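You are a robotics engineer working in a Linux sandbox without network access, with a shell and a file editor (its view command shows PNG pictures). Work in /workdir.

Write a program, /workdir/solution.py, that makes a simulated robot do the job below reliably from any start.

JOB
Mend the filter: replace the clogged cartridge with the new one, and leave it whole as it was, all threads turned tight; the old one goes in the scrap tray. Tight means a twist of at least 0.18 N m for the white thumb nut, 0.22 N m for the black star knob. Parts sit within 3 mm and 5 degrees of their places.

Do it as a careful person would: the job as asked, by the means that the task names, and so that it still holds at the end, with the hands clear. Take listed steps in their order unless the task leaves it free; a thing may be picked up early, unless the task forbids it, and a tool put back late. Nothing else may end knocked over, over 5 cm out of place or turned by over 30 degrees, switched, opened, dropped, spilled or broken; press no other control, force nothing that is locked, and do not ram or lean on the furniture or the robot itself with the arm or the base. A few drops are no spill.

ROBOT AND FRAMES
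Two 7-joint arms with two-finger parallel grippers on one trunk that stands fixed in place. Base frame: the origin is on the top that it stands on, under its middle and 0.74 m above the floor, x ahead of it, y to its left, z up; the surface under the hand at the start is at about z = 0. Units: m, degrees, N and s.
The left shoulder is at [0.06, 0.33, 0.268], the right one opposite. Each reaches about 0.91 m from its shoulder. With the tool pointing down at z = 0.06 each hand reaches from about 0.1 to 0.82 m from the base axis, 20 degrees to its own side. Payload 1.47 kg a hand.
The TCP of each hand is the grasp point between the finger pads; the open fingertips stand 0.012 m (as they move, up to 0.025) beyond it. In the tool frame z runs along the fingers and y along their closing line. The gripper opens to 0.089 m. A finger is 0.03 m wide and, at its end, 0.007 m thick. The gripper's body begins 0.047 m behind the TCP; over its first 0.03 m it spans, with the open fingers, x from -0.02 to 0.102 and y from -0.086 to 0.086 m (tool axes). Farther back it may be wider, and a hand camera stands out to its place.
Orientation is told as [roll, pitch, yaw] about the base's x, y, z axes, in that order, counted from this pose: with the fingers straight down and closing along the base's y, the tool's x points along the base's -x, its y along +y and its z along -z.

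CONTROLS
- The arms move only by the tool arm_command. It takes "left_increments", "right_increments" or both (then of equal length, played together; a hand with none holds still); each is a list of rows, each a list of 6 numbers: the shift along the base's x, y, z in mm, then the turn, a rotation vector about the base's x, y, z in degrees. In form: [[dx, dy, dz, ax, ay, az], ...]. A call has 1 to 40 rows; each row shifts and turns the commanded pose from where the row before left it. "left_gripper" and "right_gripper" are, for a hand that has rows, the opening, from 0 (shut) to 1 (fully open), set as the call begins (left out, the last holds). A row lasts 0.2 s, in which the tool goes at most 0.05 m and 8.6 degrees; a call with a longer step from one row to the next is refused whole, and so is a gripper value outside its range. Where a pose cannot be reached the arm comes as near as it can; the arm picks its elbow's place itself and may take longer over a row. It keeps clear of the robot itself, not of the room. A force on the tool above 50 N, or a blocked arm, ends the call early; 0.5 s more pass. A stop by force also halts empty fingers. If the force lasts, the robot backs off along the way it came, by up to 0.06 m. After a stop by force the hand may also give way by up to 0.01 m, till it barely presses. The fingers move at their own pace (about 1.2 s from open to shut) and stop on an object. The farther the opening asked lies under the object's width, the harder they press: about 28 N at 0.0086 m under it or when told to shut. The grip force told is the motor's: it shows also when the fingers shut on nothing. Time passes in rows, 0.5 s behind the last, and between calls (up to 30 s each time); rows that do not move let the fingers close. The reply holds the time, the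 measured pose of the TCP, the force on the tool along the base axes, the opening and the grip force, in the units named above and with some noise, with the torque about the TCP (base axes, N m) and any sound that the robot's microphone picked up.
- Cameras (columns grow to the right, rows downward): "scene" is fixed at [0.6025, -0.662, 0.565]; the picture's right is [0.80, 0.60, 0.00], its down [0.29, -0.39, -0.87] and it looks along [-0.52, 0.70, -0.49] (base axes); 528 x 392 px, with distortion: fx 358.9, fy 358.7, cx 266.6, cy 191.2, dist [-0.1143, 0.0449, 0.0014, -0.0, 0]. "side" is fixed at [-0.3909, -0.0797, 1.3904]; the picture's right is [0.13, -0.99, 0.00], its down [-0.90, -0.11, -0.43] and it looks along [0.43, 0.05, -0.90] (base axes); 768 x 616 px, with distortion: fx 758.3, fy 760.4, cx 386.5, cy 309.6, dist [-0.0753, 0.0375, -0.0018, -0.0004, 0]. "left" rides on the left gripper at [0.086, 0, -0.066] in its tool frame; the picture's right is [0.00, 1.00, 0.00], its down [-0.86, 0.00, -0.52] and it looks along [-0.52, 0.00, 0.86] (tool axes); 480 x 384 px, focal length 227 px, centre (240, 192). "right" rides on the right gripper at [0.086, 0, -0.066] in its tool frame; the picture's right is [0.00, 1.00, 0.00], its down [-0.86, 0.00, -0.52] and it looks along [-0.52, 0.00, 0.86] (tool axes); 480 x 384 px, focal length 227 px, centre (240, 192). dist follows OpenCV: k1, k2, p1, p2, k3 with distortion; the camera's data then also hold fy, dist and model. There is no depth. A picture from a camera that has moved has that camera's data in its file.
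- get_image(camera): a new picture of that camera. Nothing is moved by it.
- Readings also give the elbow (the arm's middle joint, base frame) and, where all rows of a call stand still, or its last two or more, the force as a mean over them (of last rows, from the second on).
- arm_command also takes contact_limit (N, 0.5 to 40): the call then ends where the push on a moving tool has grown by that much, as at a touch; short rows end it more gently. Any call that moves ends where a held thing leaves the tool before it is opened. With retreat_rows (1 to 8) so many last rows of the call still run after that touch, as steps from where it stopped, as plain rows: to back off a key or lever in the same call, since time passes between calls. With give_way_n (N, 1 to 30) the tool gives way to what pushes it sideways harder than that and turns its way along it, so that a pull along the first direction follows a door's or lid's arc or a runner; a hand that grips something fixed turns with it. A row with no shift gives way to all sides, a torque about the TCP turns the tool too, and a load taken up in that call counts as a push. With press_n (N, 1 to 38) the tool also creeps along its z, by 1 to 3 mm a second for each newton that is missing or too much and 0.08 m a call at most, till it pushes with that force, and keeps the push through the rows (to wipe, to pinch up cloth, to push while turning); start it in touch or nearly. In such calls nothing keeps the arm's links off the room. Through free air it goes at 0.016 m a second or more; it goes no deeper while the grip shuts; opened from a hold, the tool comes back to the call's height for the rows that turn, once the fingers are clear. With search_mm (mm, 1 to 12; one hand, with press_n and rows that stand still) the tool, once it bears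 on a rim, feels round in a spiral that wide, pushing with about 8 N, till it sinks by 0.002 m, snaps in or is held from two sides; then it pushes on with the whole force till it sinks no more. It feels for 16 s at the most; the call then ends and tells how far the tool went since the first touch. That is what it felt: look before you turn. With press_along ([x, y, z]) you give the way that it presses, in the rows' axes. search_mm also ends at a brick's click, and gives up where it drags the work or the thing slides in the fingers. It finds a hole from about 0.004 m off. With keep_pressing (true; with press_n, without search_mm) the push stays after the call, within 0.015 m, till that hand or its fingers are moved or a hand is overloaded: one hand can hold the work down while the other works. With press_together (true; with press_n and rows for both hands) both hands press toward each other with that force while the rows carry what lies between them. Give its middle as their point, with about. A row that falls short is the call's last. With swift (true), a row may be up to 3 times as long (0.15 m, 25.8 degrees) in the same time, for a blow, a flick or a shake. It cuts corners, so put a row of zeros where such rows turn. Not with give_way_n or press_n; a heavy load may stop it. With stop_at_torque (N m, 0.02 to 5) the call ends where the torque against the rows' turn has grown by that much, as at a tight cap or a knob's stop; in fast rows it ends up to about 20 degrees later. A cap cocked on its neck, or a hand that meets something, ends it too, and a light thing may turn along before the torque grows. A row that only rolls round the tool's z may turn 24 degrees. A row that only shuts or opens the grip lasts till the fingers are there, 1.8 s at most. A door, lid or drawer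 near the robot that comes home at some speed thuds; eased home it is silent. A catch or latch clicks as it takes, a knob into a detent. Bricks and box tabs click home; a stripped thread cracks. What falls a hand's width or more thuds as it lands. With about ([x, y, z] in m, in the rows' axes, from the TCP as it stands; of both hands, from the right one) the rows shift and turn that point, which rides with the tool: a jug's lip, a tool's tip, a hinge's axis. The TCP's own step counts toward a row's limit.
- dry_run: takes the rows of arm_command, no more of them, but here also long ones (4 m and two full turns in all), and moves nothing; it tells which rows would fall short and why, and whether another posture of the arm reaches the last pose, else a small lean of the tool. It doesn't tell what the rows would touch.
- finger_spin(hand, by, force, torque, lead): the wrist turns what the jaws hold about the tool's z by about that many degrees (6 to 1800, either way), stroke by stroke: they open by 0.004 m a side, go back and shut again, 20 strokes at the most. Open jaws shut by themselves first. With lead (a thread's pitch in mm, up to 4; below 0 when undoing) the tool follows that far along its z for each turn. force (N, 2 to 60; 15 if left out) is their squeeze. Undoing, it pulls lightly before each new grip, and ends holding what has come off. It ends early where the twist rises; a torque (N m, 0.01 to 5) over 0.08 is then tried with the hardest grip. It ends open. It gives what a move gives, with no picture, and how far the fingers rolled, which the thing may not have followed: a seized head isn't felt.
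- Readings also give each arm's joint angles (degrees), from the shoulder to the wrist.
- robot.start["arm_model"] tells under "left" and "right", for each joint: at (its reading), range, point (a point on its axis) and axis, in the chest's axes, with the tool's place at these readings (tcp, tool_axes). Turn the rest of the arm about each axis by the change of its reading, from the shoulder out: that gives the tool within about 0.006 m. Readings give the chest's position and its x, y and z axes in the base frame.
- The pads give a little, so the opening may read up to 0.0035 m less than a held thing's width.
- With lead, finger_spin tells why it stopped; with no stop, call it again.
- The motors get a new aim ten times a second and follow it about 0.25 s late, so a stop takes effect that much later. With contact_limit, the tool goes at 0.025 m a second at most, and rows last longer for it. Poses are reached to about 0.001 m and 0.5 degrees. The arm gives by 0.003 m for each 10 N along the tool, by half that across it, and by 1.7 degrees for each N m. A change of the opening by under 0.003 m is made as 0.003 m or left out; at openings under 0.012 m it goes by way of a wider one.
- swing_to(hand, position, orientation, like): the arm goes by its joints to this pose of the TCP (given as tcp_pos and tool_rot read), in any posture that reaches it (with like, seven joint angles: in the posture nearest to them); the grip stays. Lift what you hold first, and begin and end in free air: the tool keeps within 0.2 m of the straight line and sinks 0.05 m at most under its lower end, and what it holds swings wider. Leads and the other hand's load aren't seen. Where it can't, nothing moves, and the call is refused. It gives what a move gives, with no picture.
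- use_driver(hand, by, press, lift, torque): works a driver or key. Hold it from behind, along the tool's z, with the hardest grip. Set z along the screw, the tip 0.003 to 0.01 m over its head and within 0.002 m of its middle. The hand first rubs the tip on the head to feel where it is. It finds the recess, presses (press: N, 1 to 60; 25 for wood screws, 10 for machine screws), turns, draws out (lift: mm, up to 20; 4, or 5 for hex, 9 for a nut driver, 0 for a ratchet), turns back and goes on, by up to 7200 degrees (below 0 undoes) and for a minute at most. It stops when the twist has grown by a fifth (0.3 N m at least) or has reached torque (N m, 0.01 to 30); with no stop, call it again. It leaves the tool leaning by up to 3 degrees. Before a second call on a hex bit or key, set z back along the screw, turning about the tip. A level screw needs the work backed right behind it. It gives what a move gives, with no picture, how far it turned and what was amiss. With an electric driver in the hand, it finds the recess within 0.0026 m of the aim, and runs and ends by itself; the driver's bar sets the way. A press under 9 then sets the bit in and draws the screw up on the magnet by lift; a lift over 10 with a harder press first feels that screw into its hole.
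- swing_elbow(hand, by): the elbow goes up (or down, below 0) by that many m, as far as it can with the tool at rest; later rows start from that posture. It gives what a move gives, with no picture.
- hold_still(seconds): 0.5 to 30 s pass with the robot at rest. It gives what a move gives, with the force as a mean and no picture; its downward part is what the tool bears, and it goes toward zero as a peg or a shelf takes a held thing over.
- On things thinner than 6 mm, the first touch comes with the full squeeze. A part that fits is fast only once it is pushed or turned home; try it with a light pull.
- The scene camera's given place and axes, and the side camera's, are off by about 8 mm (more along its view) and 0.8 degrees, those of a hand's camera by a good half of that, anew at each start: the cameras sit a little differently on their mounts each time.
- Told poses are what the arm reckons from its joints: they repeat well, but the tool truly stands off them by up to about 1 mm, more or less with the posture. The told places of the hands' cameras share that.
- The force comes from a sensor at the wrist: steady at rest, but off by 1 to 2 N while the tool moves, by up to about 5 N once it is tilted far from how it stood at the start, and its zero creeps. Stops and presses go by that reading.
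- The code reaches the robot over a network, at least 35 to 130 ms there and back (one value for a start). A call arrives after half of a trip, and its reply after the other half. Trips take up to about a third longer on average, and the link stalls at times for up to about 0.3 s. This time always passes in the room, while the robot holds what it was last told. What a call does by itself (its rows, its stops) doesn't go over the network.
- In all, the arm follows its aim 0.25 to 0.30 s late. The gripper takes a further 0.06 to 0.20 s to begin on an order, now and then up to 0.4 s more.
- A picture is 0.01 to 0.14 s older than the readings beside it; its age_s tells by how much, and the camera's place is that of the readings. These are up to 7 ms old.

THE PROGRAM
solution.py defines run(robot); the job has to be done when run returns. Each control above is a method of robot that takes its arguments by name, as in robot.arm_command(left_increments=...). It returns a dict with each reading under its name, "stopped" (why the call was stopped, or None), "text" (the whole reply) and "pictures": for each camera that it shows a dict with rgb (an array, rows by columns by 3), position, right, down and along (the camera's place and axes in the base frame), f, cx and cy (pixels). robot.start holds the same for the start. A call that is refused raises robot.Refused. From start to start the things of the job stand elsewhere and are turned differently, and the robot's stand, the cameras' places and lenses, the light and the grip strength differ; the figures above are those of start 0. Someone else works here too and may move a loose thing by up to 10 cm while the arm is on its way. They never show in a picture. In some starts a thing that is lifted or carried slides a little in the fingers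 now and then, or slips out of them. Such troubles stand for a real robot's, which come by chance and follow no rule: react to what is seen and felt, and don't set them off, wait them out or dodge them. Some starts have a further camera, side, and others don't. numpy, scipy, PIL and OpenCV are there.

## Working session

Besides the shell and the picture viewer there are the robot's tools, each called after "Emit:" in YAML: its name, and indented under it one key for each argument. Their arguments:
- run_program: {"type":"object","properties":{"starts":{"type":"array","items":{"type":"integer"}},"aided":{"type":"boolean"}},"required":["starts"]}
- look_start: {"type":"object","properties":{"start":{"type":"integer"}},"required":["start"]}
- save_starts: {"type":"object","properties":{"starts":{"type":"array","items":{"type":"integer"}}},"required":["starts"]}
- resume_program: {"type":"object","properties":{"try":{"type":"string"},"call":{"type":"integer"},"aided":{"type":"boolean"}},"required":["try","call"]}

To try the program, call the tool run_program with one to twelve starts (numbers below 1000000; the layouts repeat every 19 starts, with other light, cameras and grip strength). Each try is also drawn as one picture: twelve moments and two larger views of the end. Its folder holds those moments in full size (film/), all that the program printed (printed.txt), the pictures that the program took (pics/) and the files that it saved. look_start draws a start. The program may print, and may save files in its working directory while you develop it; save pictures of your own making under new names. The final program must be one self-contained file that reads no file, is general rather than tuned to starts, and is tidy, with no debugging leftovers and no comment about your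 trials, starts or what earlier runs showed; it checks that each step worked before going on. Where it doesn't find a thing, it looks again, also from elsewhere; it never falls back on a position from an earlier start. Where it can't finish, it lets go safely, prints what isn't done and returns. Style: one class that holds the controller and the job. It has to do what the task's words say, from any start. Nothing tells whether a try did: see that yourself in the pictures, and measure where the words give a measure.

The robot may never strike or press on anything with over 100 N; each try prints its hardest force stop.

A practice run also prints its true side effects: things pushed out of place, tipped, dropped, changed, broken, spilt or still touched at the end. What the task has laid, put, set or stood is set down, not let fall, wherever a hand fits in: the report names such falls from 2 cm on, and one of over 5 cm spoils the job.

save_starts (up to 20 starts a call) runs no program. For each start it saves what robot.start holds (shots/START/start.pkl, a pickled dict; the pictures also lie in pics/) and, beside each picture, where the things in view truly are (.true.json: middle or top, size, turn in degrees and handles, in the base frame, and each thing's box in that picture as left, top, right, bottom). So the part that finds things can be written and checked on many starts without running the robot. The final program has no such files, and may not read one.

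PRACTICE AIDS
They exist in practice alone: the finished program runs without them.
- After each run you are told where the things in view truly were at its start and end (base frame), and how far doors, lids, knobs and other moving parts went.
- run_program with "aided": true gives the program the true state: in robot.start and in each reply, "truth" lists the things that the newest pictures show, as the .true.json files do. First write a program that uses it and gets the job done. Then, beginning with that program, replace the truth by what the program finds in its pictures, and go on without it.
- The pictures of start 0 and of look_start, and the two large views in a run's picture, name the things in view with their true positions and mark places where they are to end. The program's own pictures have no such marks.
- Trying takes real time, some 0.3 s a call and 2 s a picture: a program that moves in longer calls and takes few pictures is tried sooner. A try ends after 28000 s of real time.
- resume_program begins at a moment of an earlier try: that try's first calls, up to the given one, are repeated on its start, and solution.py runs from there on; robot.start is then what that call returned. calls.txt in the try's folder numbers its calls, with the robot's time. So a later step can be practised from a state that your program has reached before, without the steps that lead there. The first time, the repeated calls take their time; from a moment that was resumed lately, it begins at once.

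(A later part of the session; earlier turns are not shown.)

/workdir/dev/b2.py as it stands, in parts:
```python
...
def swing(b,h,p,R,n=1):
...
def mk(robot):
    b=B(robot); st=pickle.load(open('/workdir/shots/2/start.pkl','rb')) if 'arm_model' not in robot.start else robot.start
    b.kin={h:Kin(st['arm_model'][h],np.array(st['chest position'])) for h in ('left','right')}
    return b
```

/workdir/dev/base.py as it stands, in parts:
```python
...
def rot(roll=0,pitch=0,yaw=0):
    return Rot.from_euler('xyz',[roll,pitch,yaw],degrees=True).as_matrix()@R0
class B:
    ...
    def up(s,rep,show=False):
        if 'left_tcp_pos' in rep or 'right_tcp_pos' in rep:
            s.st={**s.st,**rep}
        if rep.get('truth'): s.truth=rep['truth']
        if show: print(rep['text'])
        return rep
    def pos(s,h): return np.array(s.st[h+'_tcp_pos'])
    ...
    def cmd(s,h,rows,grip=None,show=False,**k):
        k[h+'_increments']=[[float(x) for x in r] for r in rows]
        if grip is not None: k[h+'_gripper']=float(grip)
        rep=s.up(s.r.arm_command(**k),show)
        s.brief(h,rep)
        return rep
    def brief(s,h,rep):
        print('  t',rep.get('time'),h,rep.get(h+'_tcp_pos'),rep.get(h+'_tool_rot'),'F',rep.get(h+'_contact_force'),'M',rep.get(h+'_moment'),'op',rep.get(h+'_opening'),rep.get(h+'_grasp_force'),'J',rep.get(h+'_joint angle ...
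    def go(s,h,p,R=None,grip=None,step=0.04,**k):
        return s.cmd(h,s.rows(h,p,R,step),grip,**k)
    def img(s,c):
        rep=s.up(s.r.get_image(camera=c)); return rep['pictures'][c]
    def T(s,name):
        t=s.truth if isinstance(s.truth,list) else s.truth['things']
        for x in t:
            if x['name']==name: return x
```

```bash
cd /workdir; ls; ls dev runs; cat dev/base.py dev/kin.py dev/b2.py dev/e2.py
```

```text
dev
pics
runs
shots
solution.py
start0
v
dev:
b2.py
base.py
e1.py
e2.py
kin.py
mont.py
t1.py
t2.py

runs:
002_start2
003_start2
004_start2
005_start2
006_start2
007_start2
008_start2
009_start2
010_start2
011_start2
012_start2
013_start2
014_start2
015_start2
import numpy as np, cv2, json, pickle
from scipy.spatial.transform import Rotation as Rot
R0 = np.diag([-1.0, 1.0, -1.0])
def rot(roll=0,pitch=0,yaw=0):
    return Rot.from_euler('xyz',[roll,pitch,yaw],degrees=True).as_matrix()@R0
class B:
    def __init__(s,robot):
        s.r=robot; s.st=robot.start; s.truth=robot.start.get('truth')
    def up(s,rep,show=False):
        if 'left_tcp_pos' in rep or 'right_tcp_pos' in rep:
            s.st={**s.st,**rep}
        if rep.get('truth'): s.truth=rep['truth']
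        if show: print(rep['text'])
        return rep
    def pos(s,h): return np.array(s.st[h+'_tcp_pos'])
    def R(s,h): return rot(*s.st[h+'_tool_rot'])
    def rows(s,h,p,R=None,step=0.04,ang=8):
        d=np.array(p)-s.pos(h)
        w=np.zeros(3) if R is None else Rot.from_matrix(R@s.R(h).T).as_rotvec(degrees=True)
        n=int(max(1,np.ceil(np.linalg.norm(d)/step),np.ceil(np.linalg.norm(w)/ang)))
        return [[*(d*1000/n).tolist(),*(w/n).tolist()]]*n
    def cmd(s,h,rows,grip=None,show=False,**k):
        k[h+'_increments']=[[float(x) for x in r] for r in rows]
        if grip is not None: k[h+'_gripper']=float(grip)
        rep=s.up(s.r.arm_command(**k),show)
        s.brief(h,rep)
        return rep
    def brief(s,h,rep):
        print('  t',rep.get('time'),h,rep.get(h+'_tcp_pos'),rep.get(h+'_tool_rot'),'F',rep.get(h+'_contact_force'),'M',rep.get(h+'_moment'),'op',rep.get(h+'_opening'),rep.get(h+'_grasp_force'),'J',rep.get(h+'_joint angles'),'stop',rep.get('stopped'))
    def go(s,h,p,R=None,grip=None,step=0.04,**k):
        return s.cmd(h,s.rows(h,p,R,step),grip,**k)
    def img(s,c):
        rep=s.up(s.r.get_image(camera=c)); return rep['pictures'][c]
    def T(s,name):
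        t=s.truth if isinstance(s.truth,list) else s.truth['things']
        for x in t:
            if x['name']==name: return x
class Kin:
    def __init__(s,model,chest):
        s.at=np.array(model['at']); s.rng=np.array(model['range'])
        s.pt=np.array(model['point'])+chest; s.ax=np.array(model['axis']); s.ax/=np.linalg.norm(s.ax,axis=1)[:,None]
        s.tcp=np.array(model['tcp'])+chest; s.R=np.array(model['tool_axes']).T
    def fk(s,q):
        q=np.atleast_2d(q); n=len(q)
        R=np.tile(np.eye(3),(n,1,1)); t=np.zeros((n,3)); P=[];A=[]
        for i in range(7):
            P.append(R@s.pt[i]+t); A.append(R@s.ax[i])
            r=Rot.from_rotvec(np.radians(q[:,i]-s.at[i])[:,None]*s.ax[i]).as_matrix()
            t=t+np.einsum('nij,nj->ni',R,s.pt[i]-r@s.pt[i]); R=R@r
        return R@s.tcp+t,R@s.R,np.stack(P,1),np.stack(A,1)
    def ik(s,p,R,q0,j3=0.0,it=40):
        q=np.array(np.atleast_2d(q0),float); q[:,2]=j3
        for _ in range(it):
            tp,tR,P,A=s.fk(q)
            e=np.hstack([p-tp,0.2*Rot.from_matrix(R@tR.transpose(0,2,1)).as_rotvec()])
            J=np.concatenate([np.cross(A,tp[:,None]-P),0.2*A],2).transpose(0,2,1); J[:,:,2]=0
            dq=np.einsum('nji,nj->ni',J,np.linalg.solve(J@J.transpose(0,2,1)+1e-5*np.eye(6),e[...,None])[...,0])
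            dq*=np.minimum(1,0.4/np.abs(dq).max(1,keepdims=True).clip(1e-9))
            q+=np.degrees(dq)
        return q,np.linalg.norm(e,axis=1)
def tilt(yaw,t=33): return rot(0,-t,yaw)
P=lambda xy,zz,R: np.array([*xy,zz])-0.008*R[:,2]
def swing(b,h,p,R,n=1):
    k=b.kin[h]; p0=b.pos(h); Ra=b.R(h); q=np.array(b.st[h+'_joint angles']); j3=q[2]
    w=Rot.from_matrix(R@Ra.T).as_rotvec()
    for i in range(1,n+1):
        pi=p0+(np.array(p)-p0)*i/n; Ri=Rot.from_rotvec(w*i/n).as_matrix()@Ra
        az=np.degrees(np.arctan2(pi[1]-k.pt[0][1],pi[0]-k.pt[0][0]))*(1 if h=='right' else -1)
        q,e=k.ik(pi,Ri,[az,-10,0,120,0,60,q[6]]); q=q[0]; q[6]=(q[6]+180)%360-180
        print('   want',q.round(1),e)
        r=b.up(b.r.swing_to(hand=h,position=pi.tolist(),orientation=Rot.from_matrix(Ri@R0).as_euler('xyz',degrees=True).tolist(),like=q.tolist())); b.brief(h,r)
def mk(robot):
    b=B(robot); st=pickle.load(open('/workdir/shots/2/start.pkl','rb')) if 'arm_model' not in robot.start else robot.start
    b.kin={h:Kin(st['arm_model'][h],np.array(st['chest position'])) for h in ('left','right')}
    return b
def run(robot):
    b=mk(robot)
    h='right'
    def cmd(rows,**k):
        r=b.up(robot.arm_command(right_increments=rows,**k)); return r
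    for i in range(30):
        r=cmd([[0,0,0,0,0,-1.5]]*4)
        ms=[r['right_moment'][2]]+[b.up(robot.hold_still(seconds=0.5))['right_moment'][2] for _ in range(3)]
        b.img(h)
        print(b.st['right_tool_rot'][2],b.T('white thumb nut')['yaw'],ms,b.st['right_mean force'],b.st['right_opening'],r['stopped'],[k for k in r if 'sound' in k or 'heard' in k])
```

```bash
cd /workdir; cat dev/t2.py; cat dev/mont.py; cat shots/2/pics/000_scene.true.json; cat shots/2/pics/000_right.json
```

```text
exec(open('dev/base.py').read())
import sys; sys.path.insert(0,'dev')
from mont import mont
def proj(pic,P):
    d=np.asarray(P,float)-pic['position']; z=d@pic['along']; x=d@pic['right']/z; y=d@pic['down']/z
    if 'dist' in pic:
        k1,k2,p1,p2,k3=pic['dist']; r2=x*x+y*y; s=1+k1*r2+k2*r2*r2
        x,y=x*s+2*p1*x*y+p2*(r2+2*x*x),y*s+p1*(r2+2*y*y)+2*p2*x*y
    return np.stack([pic['f']*x+pic['cx'],pic.get('fy',pic['f'])*y+pic['cy']],-1)
ims=[]
for s,c in [(3,'scene'),(17,'scene'),(7,'scene'),(0,'side'),(13,'side'),(1,'scene')]:
    pic=pickle.load(open(f'shots/{s}/start.pkl','rb'))['pictures'][c]
    im=cv2.resize(pic['rgb'][...,::-1],None,fx=2,fy=2)
    def line(P,col):
        cv2.polylines(im,[(proj(pic,P)*2).astype(np.int32)],False,col,1)
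    line(np.linspace([0.005,0,0.1],[-0.13,0,0.7],10),(0,255,0))
    for z in (0.07,0.095): line([[-0.1,-.025,z],[0.065,-.025,z],[0.065,.025,z],[-0.1,.025,z],[-0.1,-.025,z]],(0,0,255))
    a=np.linspace(0,6.3,30)
    for z in (0,0.04): line(np.stack([0.045*np.cos(a),0.045*np.sin(a),0*a+z],1),(255,255,0))
    for y in (-.33,.33):
      for z,r in ((0,0.063),(0.1,0.047),(0.2,0.047)): line(np.stack([0.06+r*np.cos(a),y+r*np.sin(a),0*a+z],1),(255,0,255))
    ims.append(im)
mont(ims,'v/a.png',3,1.33)
import sys,cv2,numpy as np,glob,os
def mont(files,out,cols=3,scale=1.3):
    ims=[]
    for f in files:
        im=cv2.imread(f) if isinstance(f,str) else f
        im=cv2.resize(im,(int(480*scale),int(384*scale)),interpolation=cv2.INTER_CUBIC)
        if isinstance(f,str): cv2.putText(im,'/'.join(f.split('/')[-3::2]),(5,18),0,0.55,(0,255,255),1)
        ims.append(im)
    while len(ims)%cols: ims.append(np.zeros_like(ims[0]))
    cv2.imwrite(out,np.vstack([np.hstack(ims[i:i+cols]) for i in range(0,len(ims),cols)]))
if __name__=='__main__':
    mont(sys.argv[4:],sys.argv[1],int(sys.argv[2]),float(sys.argv[3]))
{"time_s": 0.0, "things": [{"name": "cartridge", "centre": [0.238, -0.319, 0.03], "size": [0.056, 0.056, 0.06], "yaw": 156.0, "tilt": 0, "foot_top_z": [0.0, 0.06], "box": [253, 308, 288, 360]}, {"name": "clear filter bell", "centre": [0.22, -0.03, 0.091], "size": [0.086, 0.086, 0.113], "yaw": -90.0, "tilt": 0, "foot_top_z": [0.034, 0.147], "box": [219, 203, 258, 257]}, {"name": "white thumb nut", "centre": [0.22, -0.03, 0.104], "size": [0.04, 0.04, 0.02], "yaw": -90.0, "tilt": 0, "foot_top_z": [0.094, 0.114], "box": [230, 217, 247, 231]}, {"name": "black star knob", "centre": [0.22, -0.03, 0.161], "size": [0.038, 0.038, 0.028], "yaw": -90.0, "tilt": 0, "foot_top_z": [0.147, 0.175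], "box": [229, 190, 246, 206]}, {"name": "clogged cartridge", "centre": [0.22, -0.03, 0.064], "size": [0.056, 0.056, 0.06], "yaw": -90.0, "tilt": 0, "foot_top_z": [0.034, 0.094], "box": [226, 223, 251, 254]}, {"name": "filter scrap", "top": [0.24, 0.305, 0.004], "size": [0.124, 0.124], "yaw": -90.0}, {"name": "leaflet", "centre": [0.47, -0.115, 0.133], "size": [0.42, 0.193, 0.265], "yaw": -94.0, "tilt": 0, "foot_top_z": [0.0, 0.265], "box": [295, 136, 444, 339]}, {"name": "scrap tray", "centre": [0.24, 0.305, 0.015], "size": [0.13, 0.13, 0.03], "yaw": -90.0, "tilt": 0, "foot_top_z": [0.0, 0.03], "box": [211, 192, 256, 218]}]}{"position": [0.2424, -0.2131, 0.5162], "right": [0.0004, 1.0, -0.0003], "down": [0.855, -0.0002, 0.5186], "along": [0.5186, -0.0004, -0.855], "f": 227.2, "cx": 240.0, "cy": 192.0, "age_s": 0.016}
```

View /workdir/start0/pics/000_scene.png

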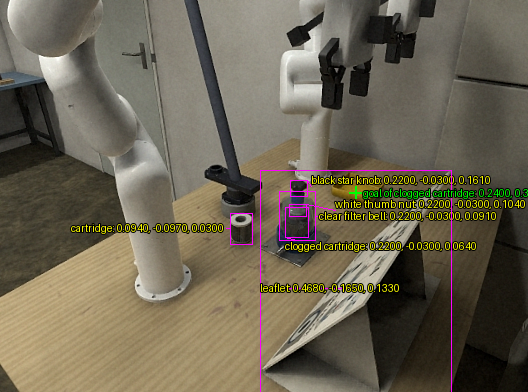

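```bash
cd /workdir; python3 dev/mont.py v/a.png 3 1.3 shots/2/pics/000_scene.png shots/2/pics/000_right.png shots/2/pics/000_left.png shots/4/pics/000_scene.png shots/4/pics/000_right.png shots/4/pics/000_left.png; tail -30 runs/014_start2/calls.txt; ls runs/013_start2/pics | head -50
```

```text
178 585.4 s swing_to
179 585.5 s get_image
180 586.5 s arm_command
181 590.1 s arm_command
182 590.3 s get_image
183 654.7 s finger_spin
184 654.8 s get_image
185 716.3 s finger_spin
186 716.4 s get_image
187 742.0 s finger_spin
188 742.1 s get_image
189 743.4 s arm_command
190 744.8 s arm_command
191 746.1 s arm_command
192 747.6 s arm_command
193 747.7 s get_image
194 749.2 s arm_command
195 749.3 s get_image
196 750.8 s arm_command
197 750.9 s get_image
198 752.3 s arm_command
199 752.4 s get_image
200 753.9 s arm_command
201 754.0 s get_image
202 755.5 s arm_command
203 755.6 s get_image
204 757.0 s arm_command
205 757.2 s get_image
206 758.7 s arm_command
207 758.8 s get_image
199_right.json
199_right.png
203_right.json
203_right.png
205_right.json
205_right.png
207_right.json
207_right.png
209_right.json
209_right.png
212_right.json
212_right.png
217_right.json
217_right.png
221_right.json
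221_right.png
225_right.json
225_right.png
229_right.json
229_right.png
233_right.json
233_right.png
237_right.json
237_right.png
241_right.json
241_right.png
```

View /workdir/v/a.png

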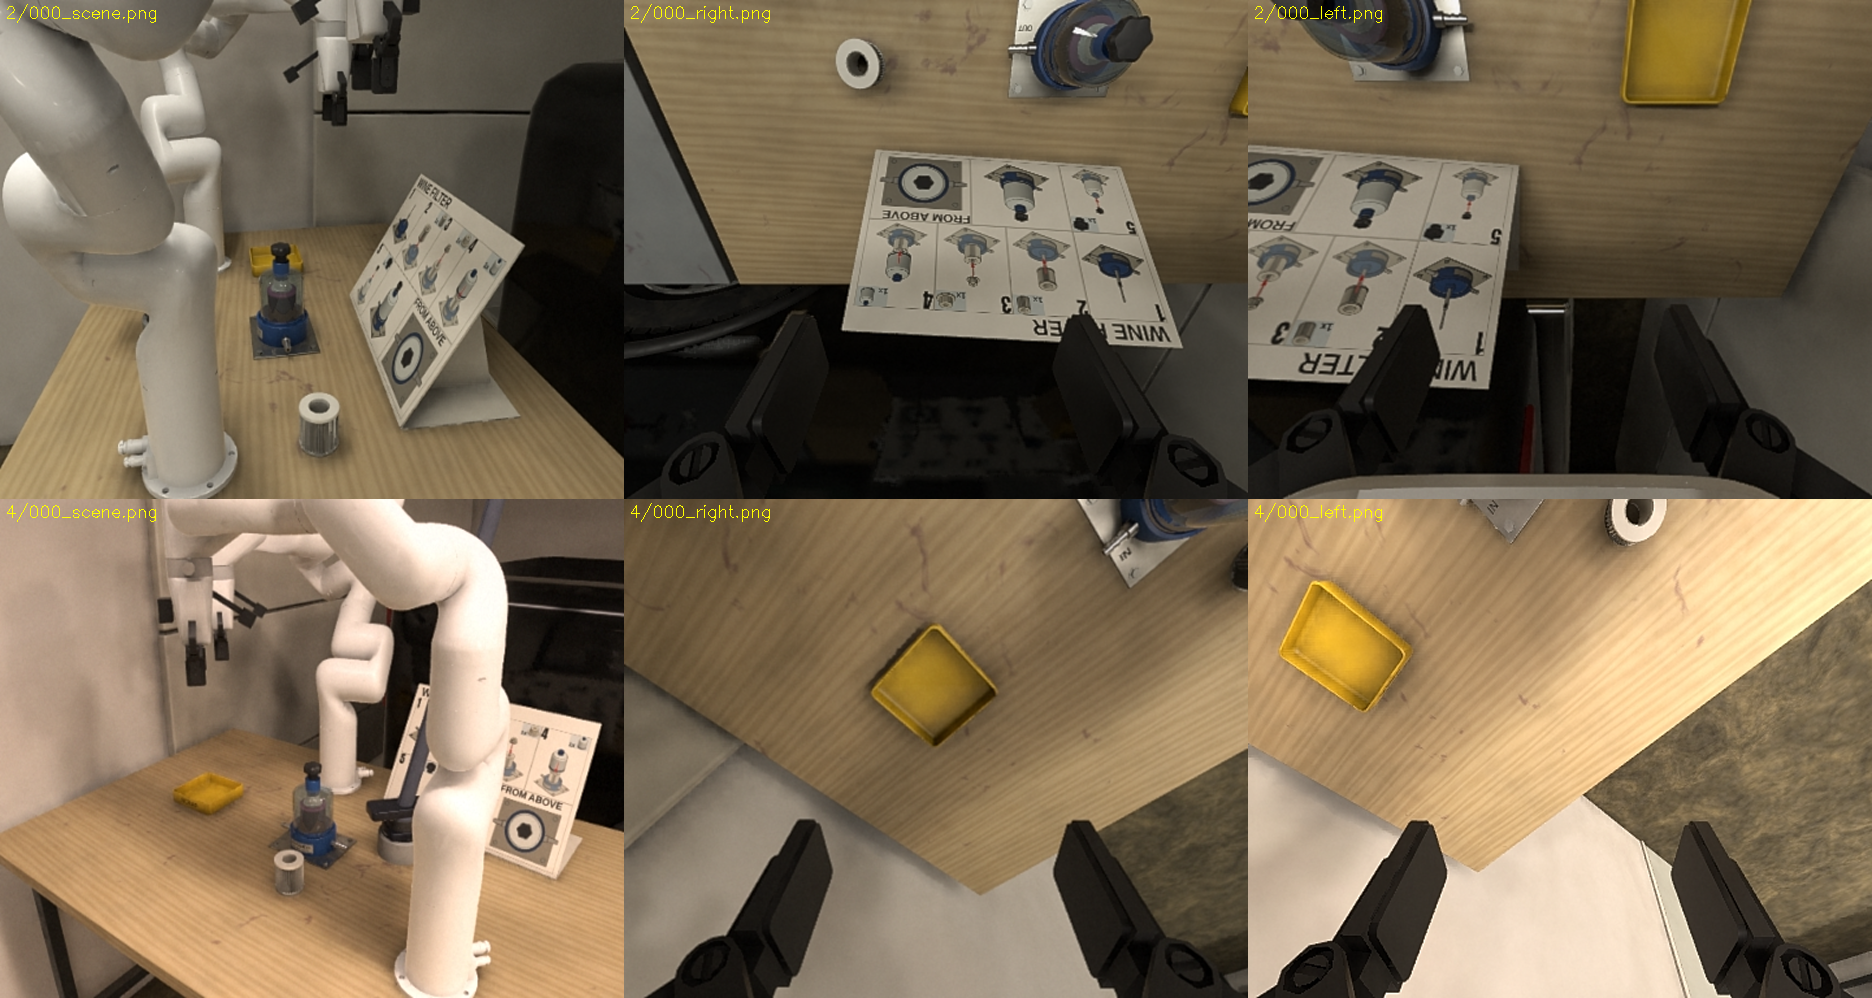

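```bash
cd /workdir; tail -40 runs/014_start2/printed.txt | cut -c1-330; tail -32 runs/015_start2/printed.txt | cut -c1-250; cat dev/e1.py
```

```text
  t 654.7 right [0.2198, -0.0296, 0.1287] [-0.6, -0.3, 39.9] F [0.5, 0.4, 0.1] M [-0.07, 0.08, 0.01] op 0.042 0.0 J [1.7, -32.0, 60.5, 149.7, 34.5, 52.7, 175.5] stop None
{'stopped': None, 'time': 654.7, 'fingers rolled': 1120.0, 'strokes': 7, 'pictures': {}}
{'name': 'white thumb nut', 'centre': [0.22, -0.03, 0.107], 'size': [0.04, 0.04, 0.02], 'yaw': 128.0, 'tilt': 0, 'foot_top_z': [0.097, 0.117]}
  t 716.3 right [0.2192, -0.0306, 0.1269] [0.0, 0.4, 39.9] F [0.6, 0.1, 0.2] M [-0.03, 0.11, 0.0] op 0.042 0.2 J [1.6, -31.1, 60.3, 149.7, 34.5, 52.8, 175.2] stop None
{'stopped': None, 'time': 716.3, 'fingers rolled': 900.0, 'strokes': 6, 'pictures': {}}
{'name': 'white thumb nut', 'centre': [0.22, -0.03, 0.104], 'size': [0.04, 0.04, 0.02], 'yaw': -52.0, 'tilt': 0, 'foot_top_z': [0.094, 0.114]}
  t 742.0 right [0.2197, -0.0304, 0.1265] [0.2, 0.3, 117.6] F [0.6, 0.1, 0.4] M [-0.02, 0.11, 0.01] op 0.0424 0.0 J [16.4, -22.4, 46.1, 150.7, 21.6, 47.7, 107.6] stop the twist at the wrist rose to the torque asked for
{'stopped': 'the twist at the wrist rose to the torque asked for', 'time': 742.0, 'fingers rolled': 139.0, 'strokes': 3, 'pictures': {}}
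{'name': 'white thumb nut', 'centre': [0.22, -0.03, 0.104], 'size': [0.04, 0.04, 0.02], 'yaw': 162.0, 'tilt': 0, 'foot_top_z': [0.094, 0.114]}
  t 743.4 right [0.2197, -0.0304, 0.1265] [0.2, 0.3, 117.6] F [0.7, 0.1, 0.5] M [-0.02, 0.11, 0.01] op 0.0424 0.1 J [16.4, -22.4, 46.1, 150.7, 21.6, 47.7, 107.6] stop None
  t 744.8 right [0.2197, -0.0304, 0.1265] [0.2, 0.3, 117.6] F [0.7, 0.2, 0.7] M [-0.02, 0.11, 0.01] op 0.0268 27.9 J [16.4, -22.5, 46.1, 150.7, 21.6, 47.7, 107.6] stop None
  t 746.1 right [0.2197, -0.0304, 0.1265] [0.2, 0.3, 117.6] F [0.6, 0.1, 0.6] M [-0.01, 0.09, 0.02] op 0.0268 28.3 J [16.4, -22.5, 46.1, 150.7, 21.6, 47.7, 107.6] stop None
  t 747.6 right [0.2197, -0.0304, 0.1265] [0.2, 0.3, 116.8] F [0.0, -0.7, 1.4] M [-0.09, 0.1, 0.25] op 0.0268 27.6 J [16.2, -22.5, 46.2, 150.7, 21.7, 47.8, 108.3] stop None
162.0
  t 749.2 right [0.2197, -0.0304, 0.1265] [0.3, 0.3, 115.9] F [2.3, 1.8, 0.4] M [0.0, 0.32, 0.04] op 0.0268 28.0 J [16.1, -22.5, 46.4, 150.7, 21.9, 47.8, 109.1] stop None
161.0
  t 750.8 right [0.2197, -0.0304, 0.1265] [0.3, 0.3, 115.0] F [-0.5, -2.5, 3.3] M [0.13, -0.05, 0.13] op 0.0268 28.0 J [15.9, -22.6, 46.5, 150.7, 22.0, 47.8, 109.9] stop None
160.0
  t 752.3 right [0.2198, -0.0305, 0.1264] [0.3, 0.3, 113.9] F [-0.9, -2.8, 3.7] M [0.06, -0.11, 0.19] op 0.0272 27.6 J [15.7, -22.6, 46.7, 150.7, 22.1, 47.9, 110.9] stop None
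159.0
  t 753.9 right [0.2198, -0.0305, 0.1264] [0.3, 0.3, 113.0] F [-0.7, -2.4, 3.2] M [0.11, -0.1, 0.17] op 0.0272 27.6 J [15.6, -22.7, 46.8, 150.7, 22.2, 47.9, 111.6] stop None
159.0
  t 755.5 right [0.2198, -0.0305, 0.1264] [0.3, 0.3, 112.0] F [2.3, 1.9, 0.3] M [-0.03, 0.34, 0.12] op 0.0272 28.0 J [15.4, -22.8, 47.0, 150.7, 22.4, 48.0, 112.6] stop None
158.0
  t 757.0 right [0.2198, -0.0305, 0.1264] [0.4, 0.3, 111.2] F [-1.0, -3.0, 3.8] M [0.01, -0.15, 0.23] op 0.0272 28.1 J [15.2, -22.8, 47.2, 150.6, 22.5, 48.1, 113.3] stop None
157.0
  t 758.7 right [0.2198, -0.0306, 0.1264] [0.3, 0.2, 110.0] F [1.7, 1.6, 0.3] M [-0.11, 0.32, 0.19] op 0.0272 28.1 J [15.0, -22.9, 47.3, 150.6, 22.7, 48.1, 114.3] stop None
156.0
103.7 151.0 [0.33, 0.35, 0.1, 0.21] [0.59, -0.27, 1.2] 0.0272 None []
98.0 146.0 [0.47, 0.2, 0.32, 0.17] [0.7, 0.37, 0.91] 0.0272 None []
92.0 146.0 [0.41, 0.18, 0.08, 0.11] [0.61, -0.18, 0.86] 0.0276 None []
85.8 146.0 [0.26, 0.23, 0.15, -0.05] [1.63, 3.51, 0.42] 0.0279 None []
79.8 146.0 [0.25, 0.0, 0.08, -0.11] [0.77, 0.16, 0.86] 0.0276 None []
73.6 146.0 [0.21, 0.07, 0.07, 0.04] [0.88, 0.24, 1.08] 0.0272 None []
68.1 146.0 [0.42, 0.29, -0.05, 0.29] [1.04, -0.01, 0.72] 0.0272 None []
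61.9 145.0 [0.39, 0.33, 0.13, 0.32] [1.4, 0.34, 0.42] 0.0276 None []
55.8 145.0 [0.27, 0.25, 0.16, -0.07] [-0.06, -0.84, 0.12] 0.0279 None []
49.6 145.0 [0.2, -0.01, -0.03, 0.1] [0.92, 0.17, 0.15] 0.0279 None []
43.4 145.0 [0.11, 0.08, 0.04, -0.02] [0.53, -0.07, 0.22] 0.0272 None []
38.2 145.0 [0.33, 0.38, 0.33, -0.05] [-2.07, 0.97, 0.07] 0.0272 None []
32.2 144.0 [0.38, 0.29, 0.14, 0.12] [1.15, -0.27, 0.14] 0.0276 None []
26.1 144.0 [0.25, 0.3, 0.08, 0.03] [0.37, -0.2, 0.33] 0.0279 None []
20.1 144.0 [0.15, 0.08, 0.15, 0.07] [-0.1, -0.56, 0.46] 0.0279 None []
13.6 144.0 [0.12, 0.01, -0.02, 0.01] [-2.28, 0.52, 0.06] 0.0276 None []
12.4 144.0 [0.12, 0.06, 0.02, -0.11] [0.17, -0.51, 3.22] 0.0272 None []
12.4 144.0 [-0.06, -0.11, 0.06, 0.0] [0.26, -0.33, 3.36] 0.0272 None []
12.4 144.0 [-0.05, 0.08, 0.03, -0.02] [0.33, -0.19, 3.4] 0.0272 None []
12.4 145.0 [-0.12, -0.04, 0.04, -0.02] [0.35, -0.09, 3.42] 0.0272 None []
12.4 145.0 [0.07, 0.09, 0.03, 0.01] [0.36, 0.02, 3.38] 0.0272 None []
12.4 145.0 [0.0, -0.06, -0.17, -0.11] [0.51, 0.11, 3.22] 0.0272 None []
12.4 145.0 [-0.09, -0.07, 0.05, -0.12] [0.41, 0.16, 3.11] 0.0272 None []
12.4 145.0 [0.11, 0.11, -0.19, -0.01] [0.42, 0.24, 3.01] 0.0272 None []
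12.4 145.0 [-0.16, -0.1, -0.07, -0.15] [0.38, 0.28, 2.9] 0.0272 None []
12.4 145.0 [0.0, 0.02, -0.01, 0.02] [0.32, 0.23, 2.85] 0.0272 None []
12.4 145.0 [-0.13, -0.1, -0.1, 0.0] [0.41, 0.27, 2.73] 0.0272 None []
12.4 145.0 [0.04, -0.03, -0.06, -0.01] [0.67, 0.1, 2.63] 0.0272 None []
12.4 145.0 [0.03, 0.03, -0.04, 0.08] [0.8, 0.13, 2.5] 0.0272 None []
12.4 145.0 [-0.02, -0.08, -0.11, -0.07] [0.74, 0.26, 2.32] 0.0272 None []
def run(robot):
    b=B(robot)
    print(type(b.truth), b.truth)
    print([x for x in dir(robot) if not x.startswith('_')])
    h='right'
    r=b.go(h,[0.22,-0.03,0.36],rot(),show=True)
    print(r.keys(), r['pictures'].keys())
    r=b.img(h)
    b.go(h,[0.22,-0.03,0.26],rot()); b.img(h)
    b.go(h,[0.22,-0.03,0.21],rot()); b.img(h)
    b.go(h,[0.22,-0.03,0.30],rot(0,30,0)); b.img(h)
    b.go(h,[0.28,-0.03,0.25],rot(0,30,0)); b.img(h)
    b.go(h,[0.25,-0.15,0.30],rot(0,0,0)); b.img(h)
    b.go(h,[0.22,-0.15,0.15],rot(0,0,70)); b.img(h)
    b.go(h,[0.22,-0.17,0.10],rot(0,-20,0)@np.eye(3) if 0 else Rot.from_euler('z',90,degrees=True).as_matrix()@rot(0,-25,0)); b.img(h)
    b.go(h,[0.25,-0.15,0.30],rot(0,0,0)); 
    b.go(h,[0.32,-0.165,0.28],rot(0,-15,0)); b.img(h)
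    b.go(h,[0.33,-0.08,0.24],rot(0,-15,0)); b.img(h)
    b.go(h,[0.33,-0.25,0.24],rot(0,-15,0)); b.img(h)
    r=robot.dry_run(right_increments=[[-100,200,0,0,0,0],[0,300,0,0,0,0],[0,100,-100,0,0,0]])
    print(r)
```

```bash
cd /workdir; cat > dev/e2.py <<'EOF'
def run(robot):
    b=mk(robot)
    h='right'
    b.img('scene')
    for t in b.truth: print(t)
    z=[0]*6
    b.cmd(h,[z],grip=0.6)
    p=b.pos(h)
    b.go(h,[p[0],p[1],0.24])
    b.cmd(h,[z],grip=1)
    b.img('scene'); b.img(h)
    for t in b.truth: print(t)
EOF
cat dev/base.py dev/kin.py dev/b2.py dev/e2.py > solution.py
```

```text
(no output)
```

Emit:
resume_program:
  try: "014_start2"
  call: 207
  aided: true

```text
start 2: the program ran to its end; ended at 764 s after 6 calls; force stops 0; side effects: none; picture: runs/016_start2/film.png
truly, at the start (base frame, m): cartridge middle [0.238, -0.319, 0.03], turned 156.0 degrees; clear filter bell middle [0.22, -0.03, 0.091], turned -90.0 degrees; white thumb nut middle [0.22, -0.03, 0.104], turned -90.0 degrees; black star knob middle [0.22, -0.03, 0.161], turned -90.0 degrees; clogged cartridge middle [0.22, -0.03, 0.064], turned -90.0 degrees; filter scrap top [0.24, 0.305, 0.004], turned -90.0 degrees; leaflet middle [0.47, -0.115, 0.133], turned -94.0 degrees; scrap tray middle [0.24, 0.305, 0.015], turned -90.0 degrees
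truly, at the end (base frame, m): cartridge middle [0.221, -0.03, 0.064], turned -145.0 degrees; clear filter bell middle [0.221, 0.13, 0.057], turned -90.0 degrees; white thumb nut middle [0.22, -0.03, 0.104], turned 156.0 degrees; black star knob middle [0.27, -0.199, 0.014], turned 90.0 degrees; clogged cartridge middle [0.24, 0.305, 0.034], turned -95.0 degrees; filter scrap top [0.24, 0.305, 0.004], turned -90.0 degrees; leaflet middle [0.47, -0.115, 0.133], turned -94.0 degrees; scrap tray middle [0.24, 0.305, 0.015], turned -90.0 degrees
[0.221, 0.13, 0.057], 'size': [0.086, 0.086, 0.113], 'yaw': -90.0, 'tilt': 0, 'foot_top_z': [0.0, 0.113]}
{'name': 'white thumb nut', 'centre': [0.22, -0.03, 0.104], 'size': [0.04, 0.04, 0.02], 'yaw': 156.0, 'tilt': 0, 'foot_top_z': [0.094, 0.114]}
{'name': 'black star knob', 'centre': [0.27, -0.199, 0.014], 'size': [0.038, 0.038, 0.028], 'yaw': 90.0, 'tilt': 0, 'foot_top_z': [0.0, 0.028]}
{'name': 'clogged cartridge', 'centre': [0.24, 0.305, 0.034], 'size': [0.056, 0.056, 0.06], 'yaw': -95.0, 'tilt': 0, 'foot_top_z': [0.004, 0.064]}
{'name': 'filter scrap', 'top': [0.24, 0.305, 0.004], 'size': [0.124, 0.124], 'yaw': -90.0}
{'name': 'leaflet', 'centre': [0.47, -0.115, 0.133], 'size': [0.42, 0.193, 0.265], 'yaw': -94.0, 'tilt': 0, 'foot_top_z': [0.0, 0.265]}
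{'name': 'scrap tray', 'centre': [0.24, 0.305, 0.015], 'size': [0.13, 0.13, 0.03], 'yaw': -90.0, 'tilt': 0, 'foot_top_z': [0.0, 0.03]}
  t 760.6 right [0.2198, -0.0303, 0.1265] [0.4, 0.2, 109.7] F [0.7, 0.1, 0.1] M [-0.02, 0.11, 0.02] op 0.0532 0.0 J [15.0, -22.9, 47.4, 150.6, 22.7, 48.1, 114.5] stop None
  t 761.8 right [0.2196, -0.031, 0.2394] [0.2, 0.2, 109.7] F [0.3, -0.2, 0.3] M [0.01, 0.06, 0.01] op 0.0532 0.1 J [16.9, -33.8, 38.2, 138.8, 21.3, 70.5, 112.8] stop None
  t 763.2 right [0.2195, -0.0306, 0.24] [0.3, 0.2, 109.7] F [0.7, 0.2, 0.2] M [-0.04, 0.12, 0.02] op 0.0888 0.1 J [16.8, -33.6, 38.2, 138.6, 21.2, 70.6, 112.9] stop None
{'name': 'cartridge', 'centre': [0.221, -0.03, 0.064], 'size': [0.056, 0.056, 0.06], 'yaw': -145.0, 'tilt': 0, 'foot_top_z': [0.034, 0.094]}
{'name': 'clear filter bell', 'centre': [0.221, 0.13, 0.057], 'size': [0.086, 0.086, 0.113], 'yaw': -90.0, 'tilt': 0, 'foot_top_z': [0.0, 0.113]}
{'name': 'white thumb nut', 'centre': [0.22, -0.03, 0.104], 'size': [0.04, 0.04, 0.02], 'yaw': 156.0, 'tilt': 0, 'foot_top_z': [0.094, 0.114]}
{'name': 'black star knob', 'centre': [0.27, -0.199, 0.014], 'size': [0.038, 0.038, 0.028], 'yaw': 90.0, 'tilt': 0, 'foot_top_z': [0.0, 0.028]}
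{'name': 'clogged cartridge', 'centre': [0.24, 0.305, 0.034], 'size': [0.056, 0.056, 0.06], 'yaw': -95.0, 'tilt': 0, 'foot_top_z': [0.004, 0.064]}
{'name': 'filter scrap', 'top': [0.24, 0.305, 0.004], 'size': [0.124, 0.124], 'yaw': -90.0}
{'name': 'leaflet', 'centre': [0.47, -0.115, 0.133], 'size': [0.42, 0.193, 0.265], 'yaw': -94.0, 'tilt': 0, 'foot_top_z': [0.0, 0.265]}
{'name': 'scrap tray', 'centre': [0.24, 0.305, 0.015], 'size': [0.13, 0.13, 0.03], 'yaw': -90.0, 'tilt': 0, 'foot_top_z': [0.0, 0.03]}
```

```bash
cd /workdir; cat > dev/e2.py <<'EOF'
def run(robot):
    b=mk(robot)
    h='right'
    z=[0]*6
    p=b.pos(h)
    b.go(h,[0.22,-0.03,0.21])
    swing(b,h,[0.22,-0.03,0.21],rot(0,0,-170))
    b.go(h,[0.22,-0.03,0.126])
    for tq in (0.2,0.26,0.26,0.3,0.35,0.4,0.5,0.7,1.0):
        r=b.up(robot.finger_spin(hand=h,by=90,lead=1,force=30,torque=tq))
        print(tq,r['stopped'],r['fingers rolled'],r['strokes'],r['time']); b.brief(h,r)
        if tq in(0.2,1.0): print(r['text'])
        b.img(h); print('   nut',b.T('white thumb nut'))
EOF
cat dev/base.py dev/kin.py dev/b2.py dev/e2.py > solution.py
```

```text
(no output)
```

Emit:
resume_program:
  try: "014_start2"
  call: 188
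  aided: true

```text
start 2: the program ran to its end; ended at 871 s after 21 calls; force stops 0; side effects: none; picture: runs/017_start2/film.png
truly, at the start (base frame, m): cartridge middle [0.238, -0.319, 0.03], turned 156.0 degrees; clear filter bell middle [0.22, -0.03, 0.091], turned -90.0 degrees; white thumb nut middle [0.22, -0.03, 0.104], turned -90.0 degrees; black star knob middle [0.22, -0.03, 0.161], turned -90.0 degrees; clogged cartridge middle [0.22, -0.03, 0.064], turned -90.0 degrees; filter scrap top [0.24, 0.305, 0.004], turned -90.0 degrees; leaflet middle [0.47, -0.115, 0.133], turned -94.0 degrees; scrap tray middle [0.24, 0.305, 0.015], turned -90.0 degrees
truly, at the end (base frame, m): cartridge middle [0.221, -0.03, 0.064], turned -145.0 degrees; clear filter bell middle [0.221, 0.13, 0.057], turned -90.0 degrees; white thumb nut middle [0.22, -0.03, 0.104], turned 144.0 degrees; black star knob middle [0.27, -0.199, 0.014], turned 90.0 degrees; clogged cartridge middle [0.24, 0.305, 0.034], turned -95.0 degrees; filter scrap top [0.24, 0.305, 0.004], turned -90.0 degrees; leaflet middle [0.47, -0.115, 0.133], turned -94.0 degrees; scrap tray middle [0.24, 0.305, 0.015], turned -90.0 degrees
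9.7, 151.7, 4.4, 44.6, 72.9] stop the twist at the wrist rose to the torque asked for
   nut {'name': 'white thumb nut', 'centre': [0.22, -0.03, 0.104], 'size': [0.04, 0.04, 0.02], 'yaw': 149.0, 'tilt': 0, 'foot_top_z': [0.094, 0.114]}
0.4 the twist at the wrist rose to the torque asked for 1.0 2 824.3
  t 824.3 right [0.2182, -0.0296, 0.1253] [0.1, -0.5, 159.5] F [0.6, -0.1, 0.2] M [0.02, 0.11, 0.01] op 0.0412 0.1 J [50.9, -16.2, 11.3, 151.7, 5.1, 44.5, 78.6] stop the twist at the wrist rose to the torque asked for
   nut {'name': 'white thumb nut', 'centre': [0.22, -0.03, 0.104], 'size': [0.04, 0.04, 0.02], 'yaw': 146.0, 'tilt': 0, 'foot_top_z': [0.094, 0.114]}
0.5 None 90.0 2 833.5
  t 833.5 right [0.2206, -0.0281, 0.125] [0.2, 0.0, 69.4] F [0.6, -0.2, 0.3] M [0.02, 0.1, 0.03] op 0.0412 0.0 J [23.4, -19.5, 39.0, 150.9, 17.4, 45.9, 159.1] stop None
   nut {'name': 'white thumb nut', 'centre': [0.22, -0.03, 0.104], 'size': [0.04, 0.04, 0.02], 'yaw': 144.0, 'tilt': 0, 'foot_top_z': [0.094, 0.114]}
0.7 None 90.0 2 848.5
  t 848.5 right [0.2218, -0.0274, 0.1253] [0.3, 0.3, 40.4] F [0.9, 0.0, 0.2] M [0.0, 0.14, 0.02] op 0.0412 0.0 J [1.1, -29.5, 60.6, 149.2, 33.6, 51.8, 175.3] stop None
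   nut {'name': 'white thumb nut', 'centre': [0.22, -0.03, 0.104], 'size': [0.04, 0.04, 0.02], 'yaw': 144.0, 'tilt': 0, 'foot_top_z': [0.094, 0.114]}
1.0 None 90.0 2 870.6
  t 870.6 right [0.2207, -0.0299, 0.1267] [0.7, -0.1, 70.4] F [0.8, 0.2, -0.2] M [-0.03, 0.13, 0.02] op 0.0412 0.1 J [7.3, -26.6, 54.5, 150.3, 29.4, 49.9, 148.4] stop None
time: 870.6
left_tcp_pos: [0.3499, 0.3798, 0.5501]
left_tool_rot: [0.0, -0.1, 0.0]
left_contact_force: [-0.5, 0.4, 0.5]
left_mean force: [-0.49, 0.4, 0.54]
left_moment: [-0.06, -0.1, 0.0]
left_opening: 0.0888
left_grasp_force: 0.0
left_joint angles: [61.6, -29.5, -37.1, 78.0, -21.2, 124.4, -164.1]
left_elbow: [0.0359, 0.44, 0.5441]
right_tcp_pos: [0.2207, -0.0299, 0.1267]
right_tool_rot: [0.7, -0.1, 70.4]
right_contact_force: [0.8, 0.2, -0.2]
right_mean force: [0.4, 0.2, -0.43]
right_moment: [-0.03, 0.13, 0.02]
right_opening: 0.0412
right_grasp_force: 0.1
right_joint angles: [7.3, -26.6, 54.5, 150.3, 29.4, 49.9, 148.4]
right_elbow: [-0.0491, -0.301, 0.5438]
chest position: [-0.0001, 0.0001, 0.268]
chest axes: [[1.0, 0.0, 0.0], [0.0, 1.0, 0.0], [0.0, 0.0, 1.0]]
fingers rolled: 90.0
strokes: 2
   nut {'name': 'white thumb nut', 'centre': [0.22, -0.03, 0.104], 'size': [0.04, 0.04, 0.02], 'yaw': 144.0, 'tilt': 0, 'foot_top_z': [0.094, 0.114]}
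```

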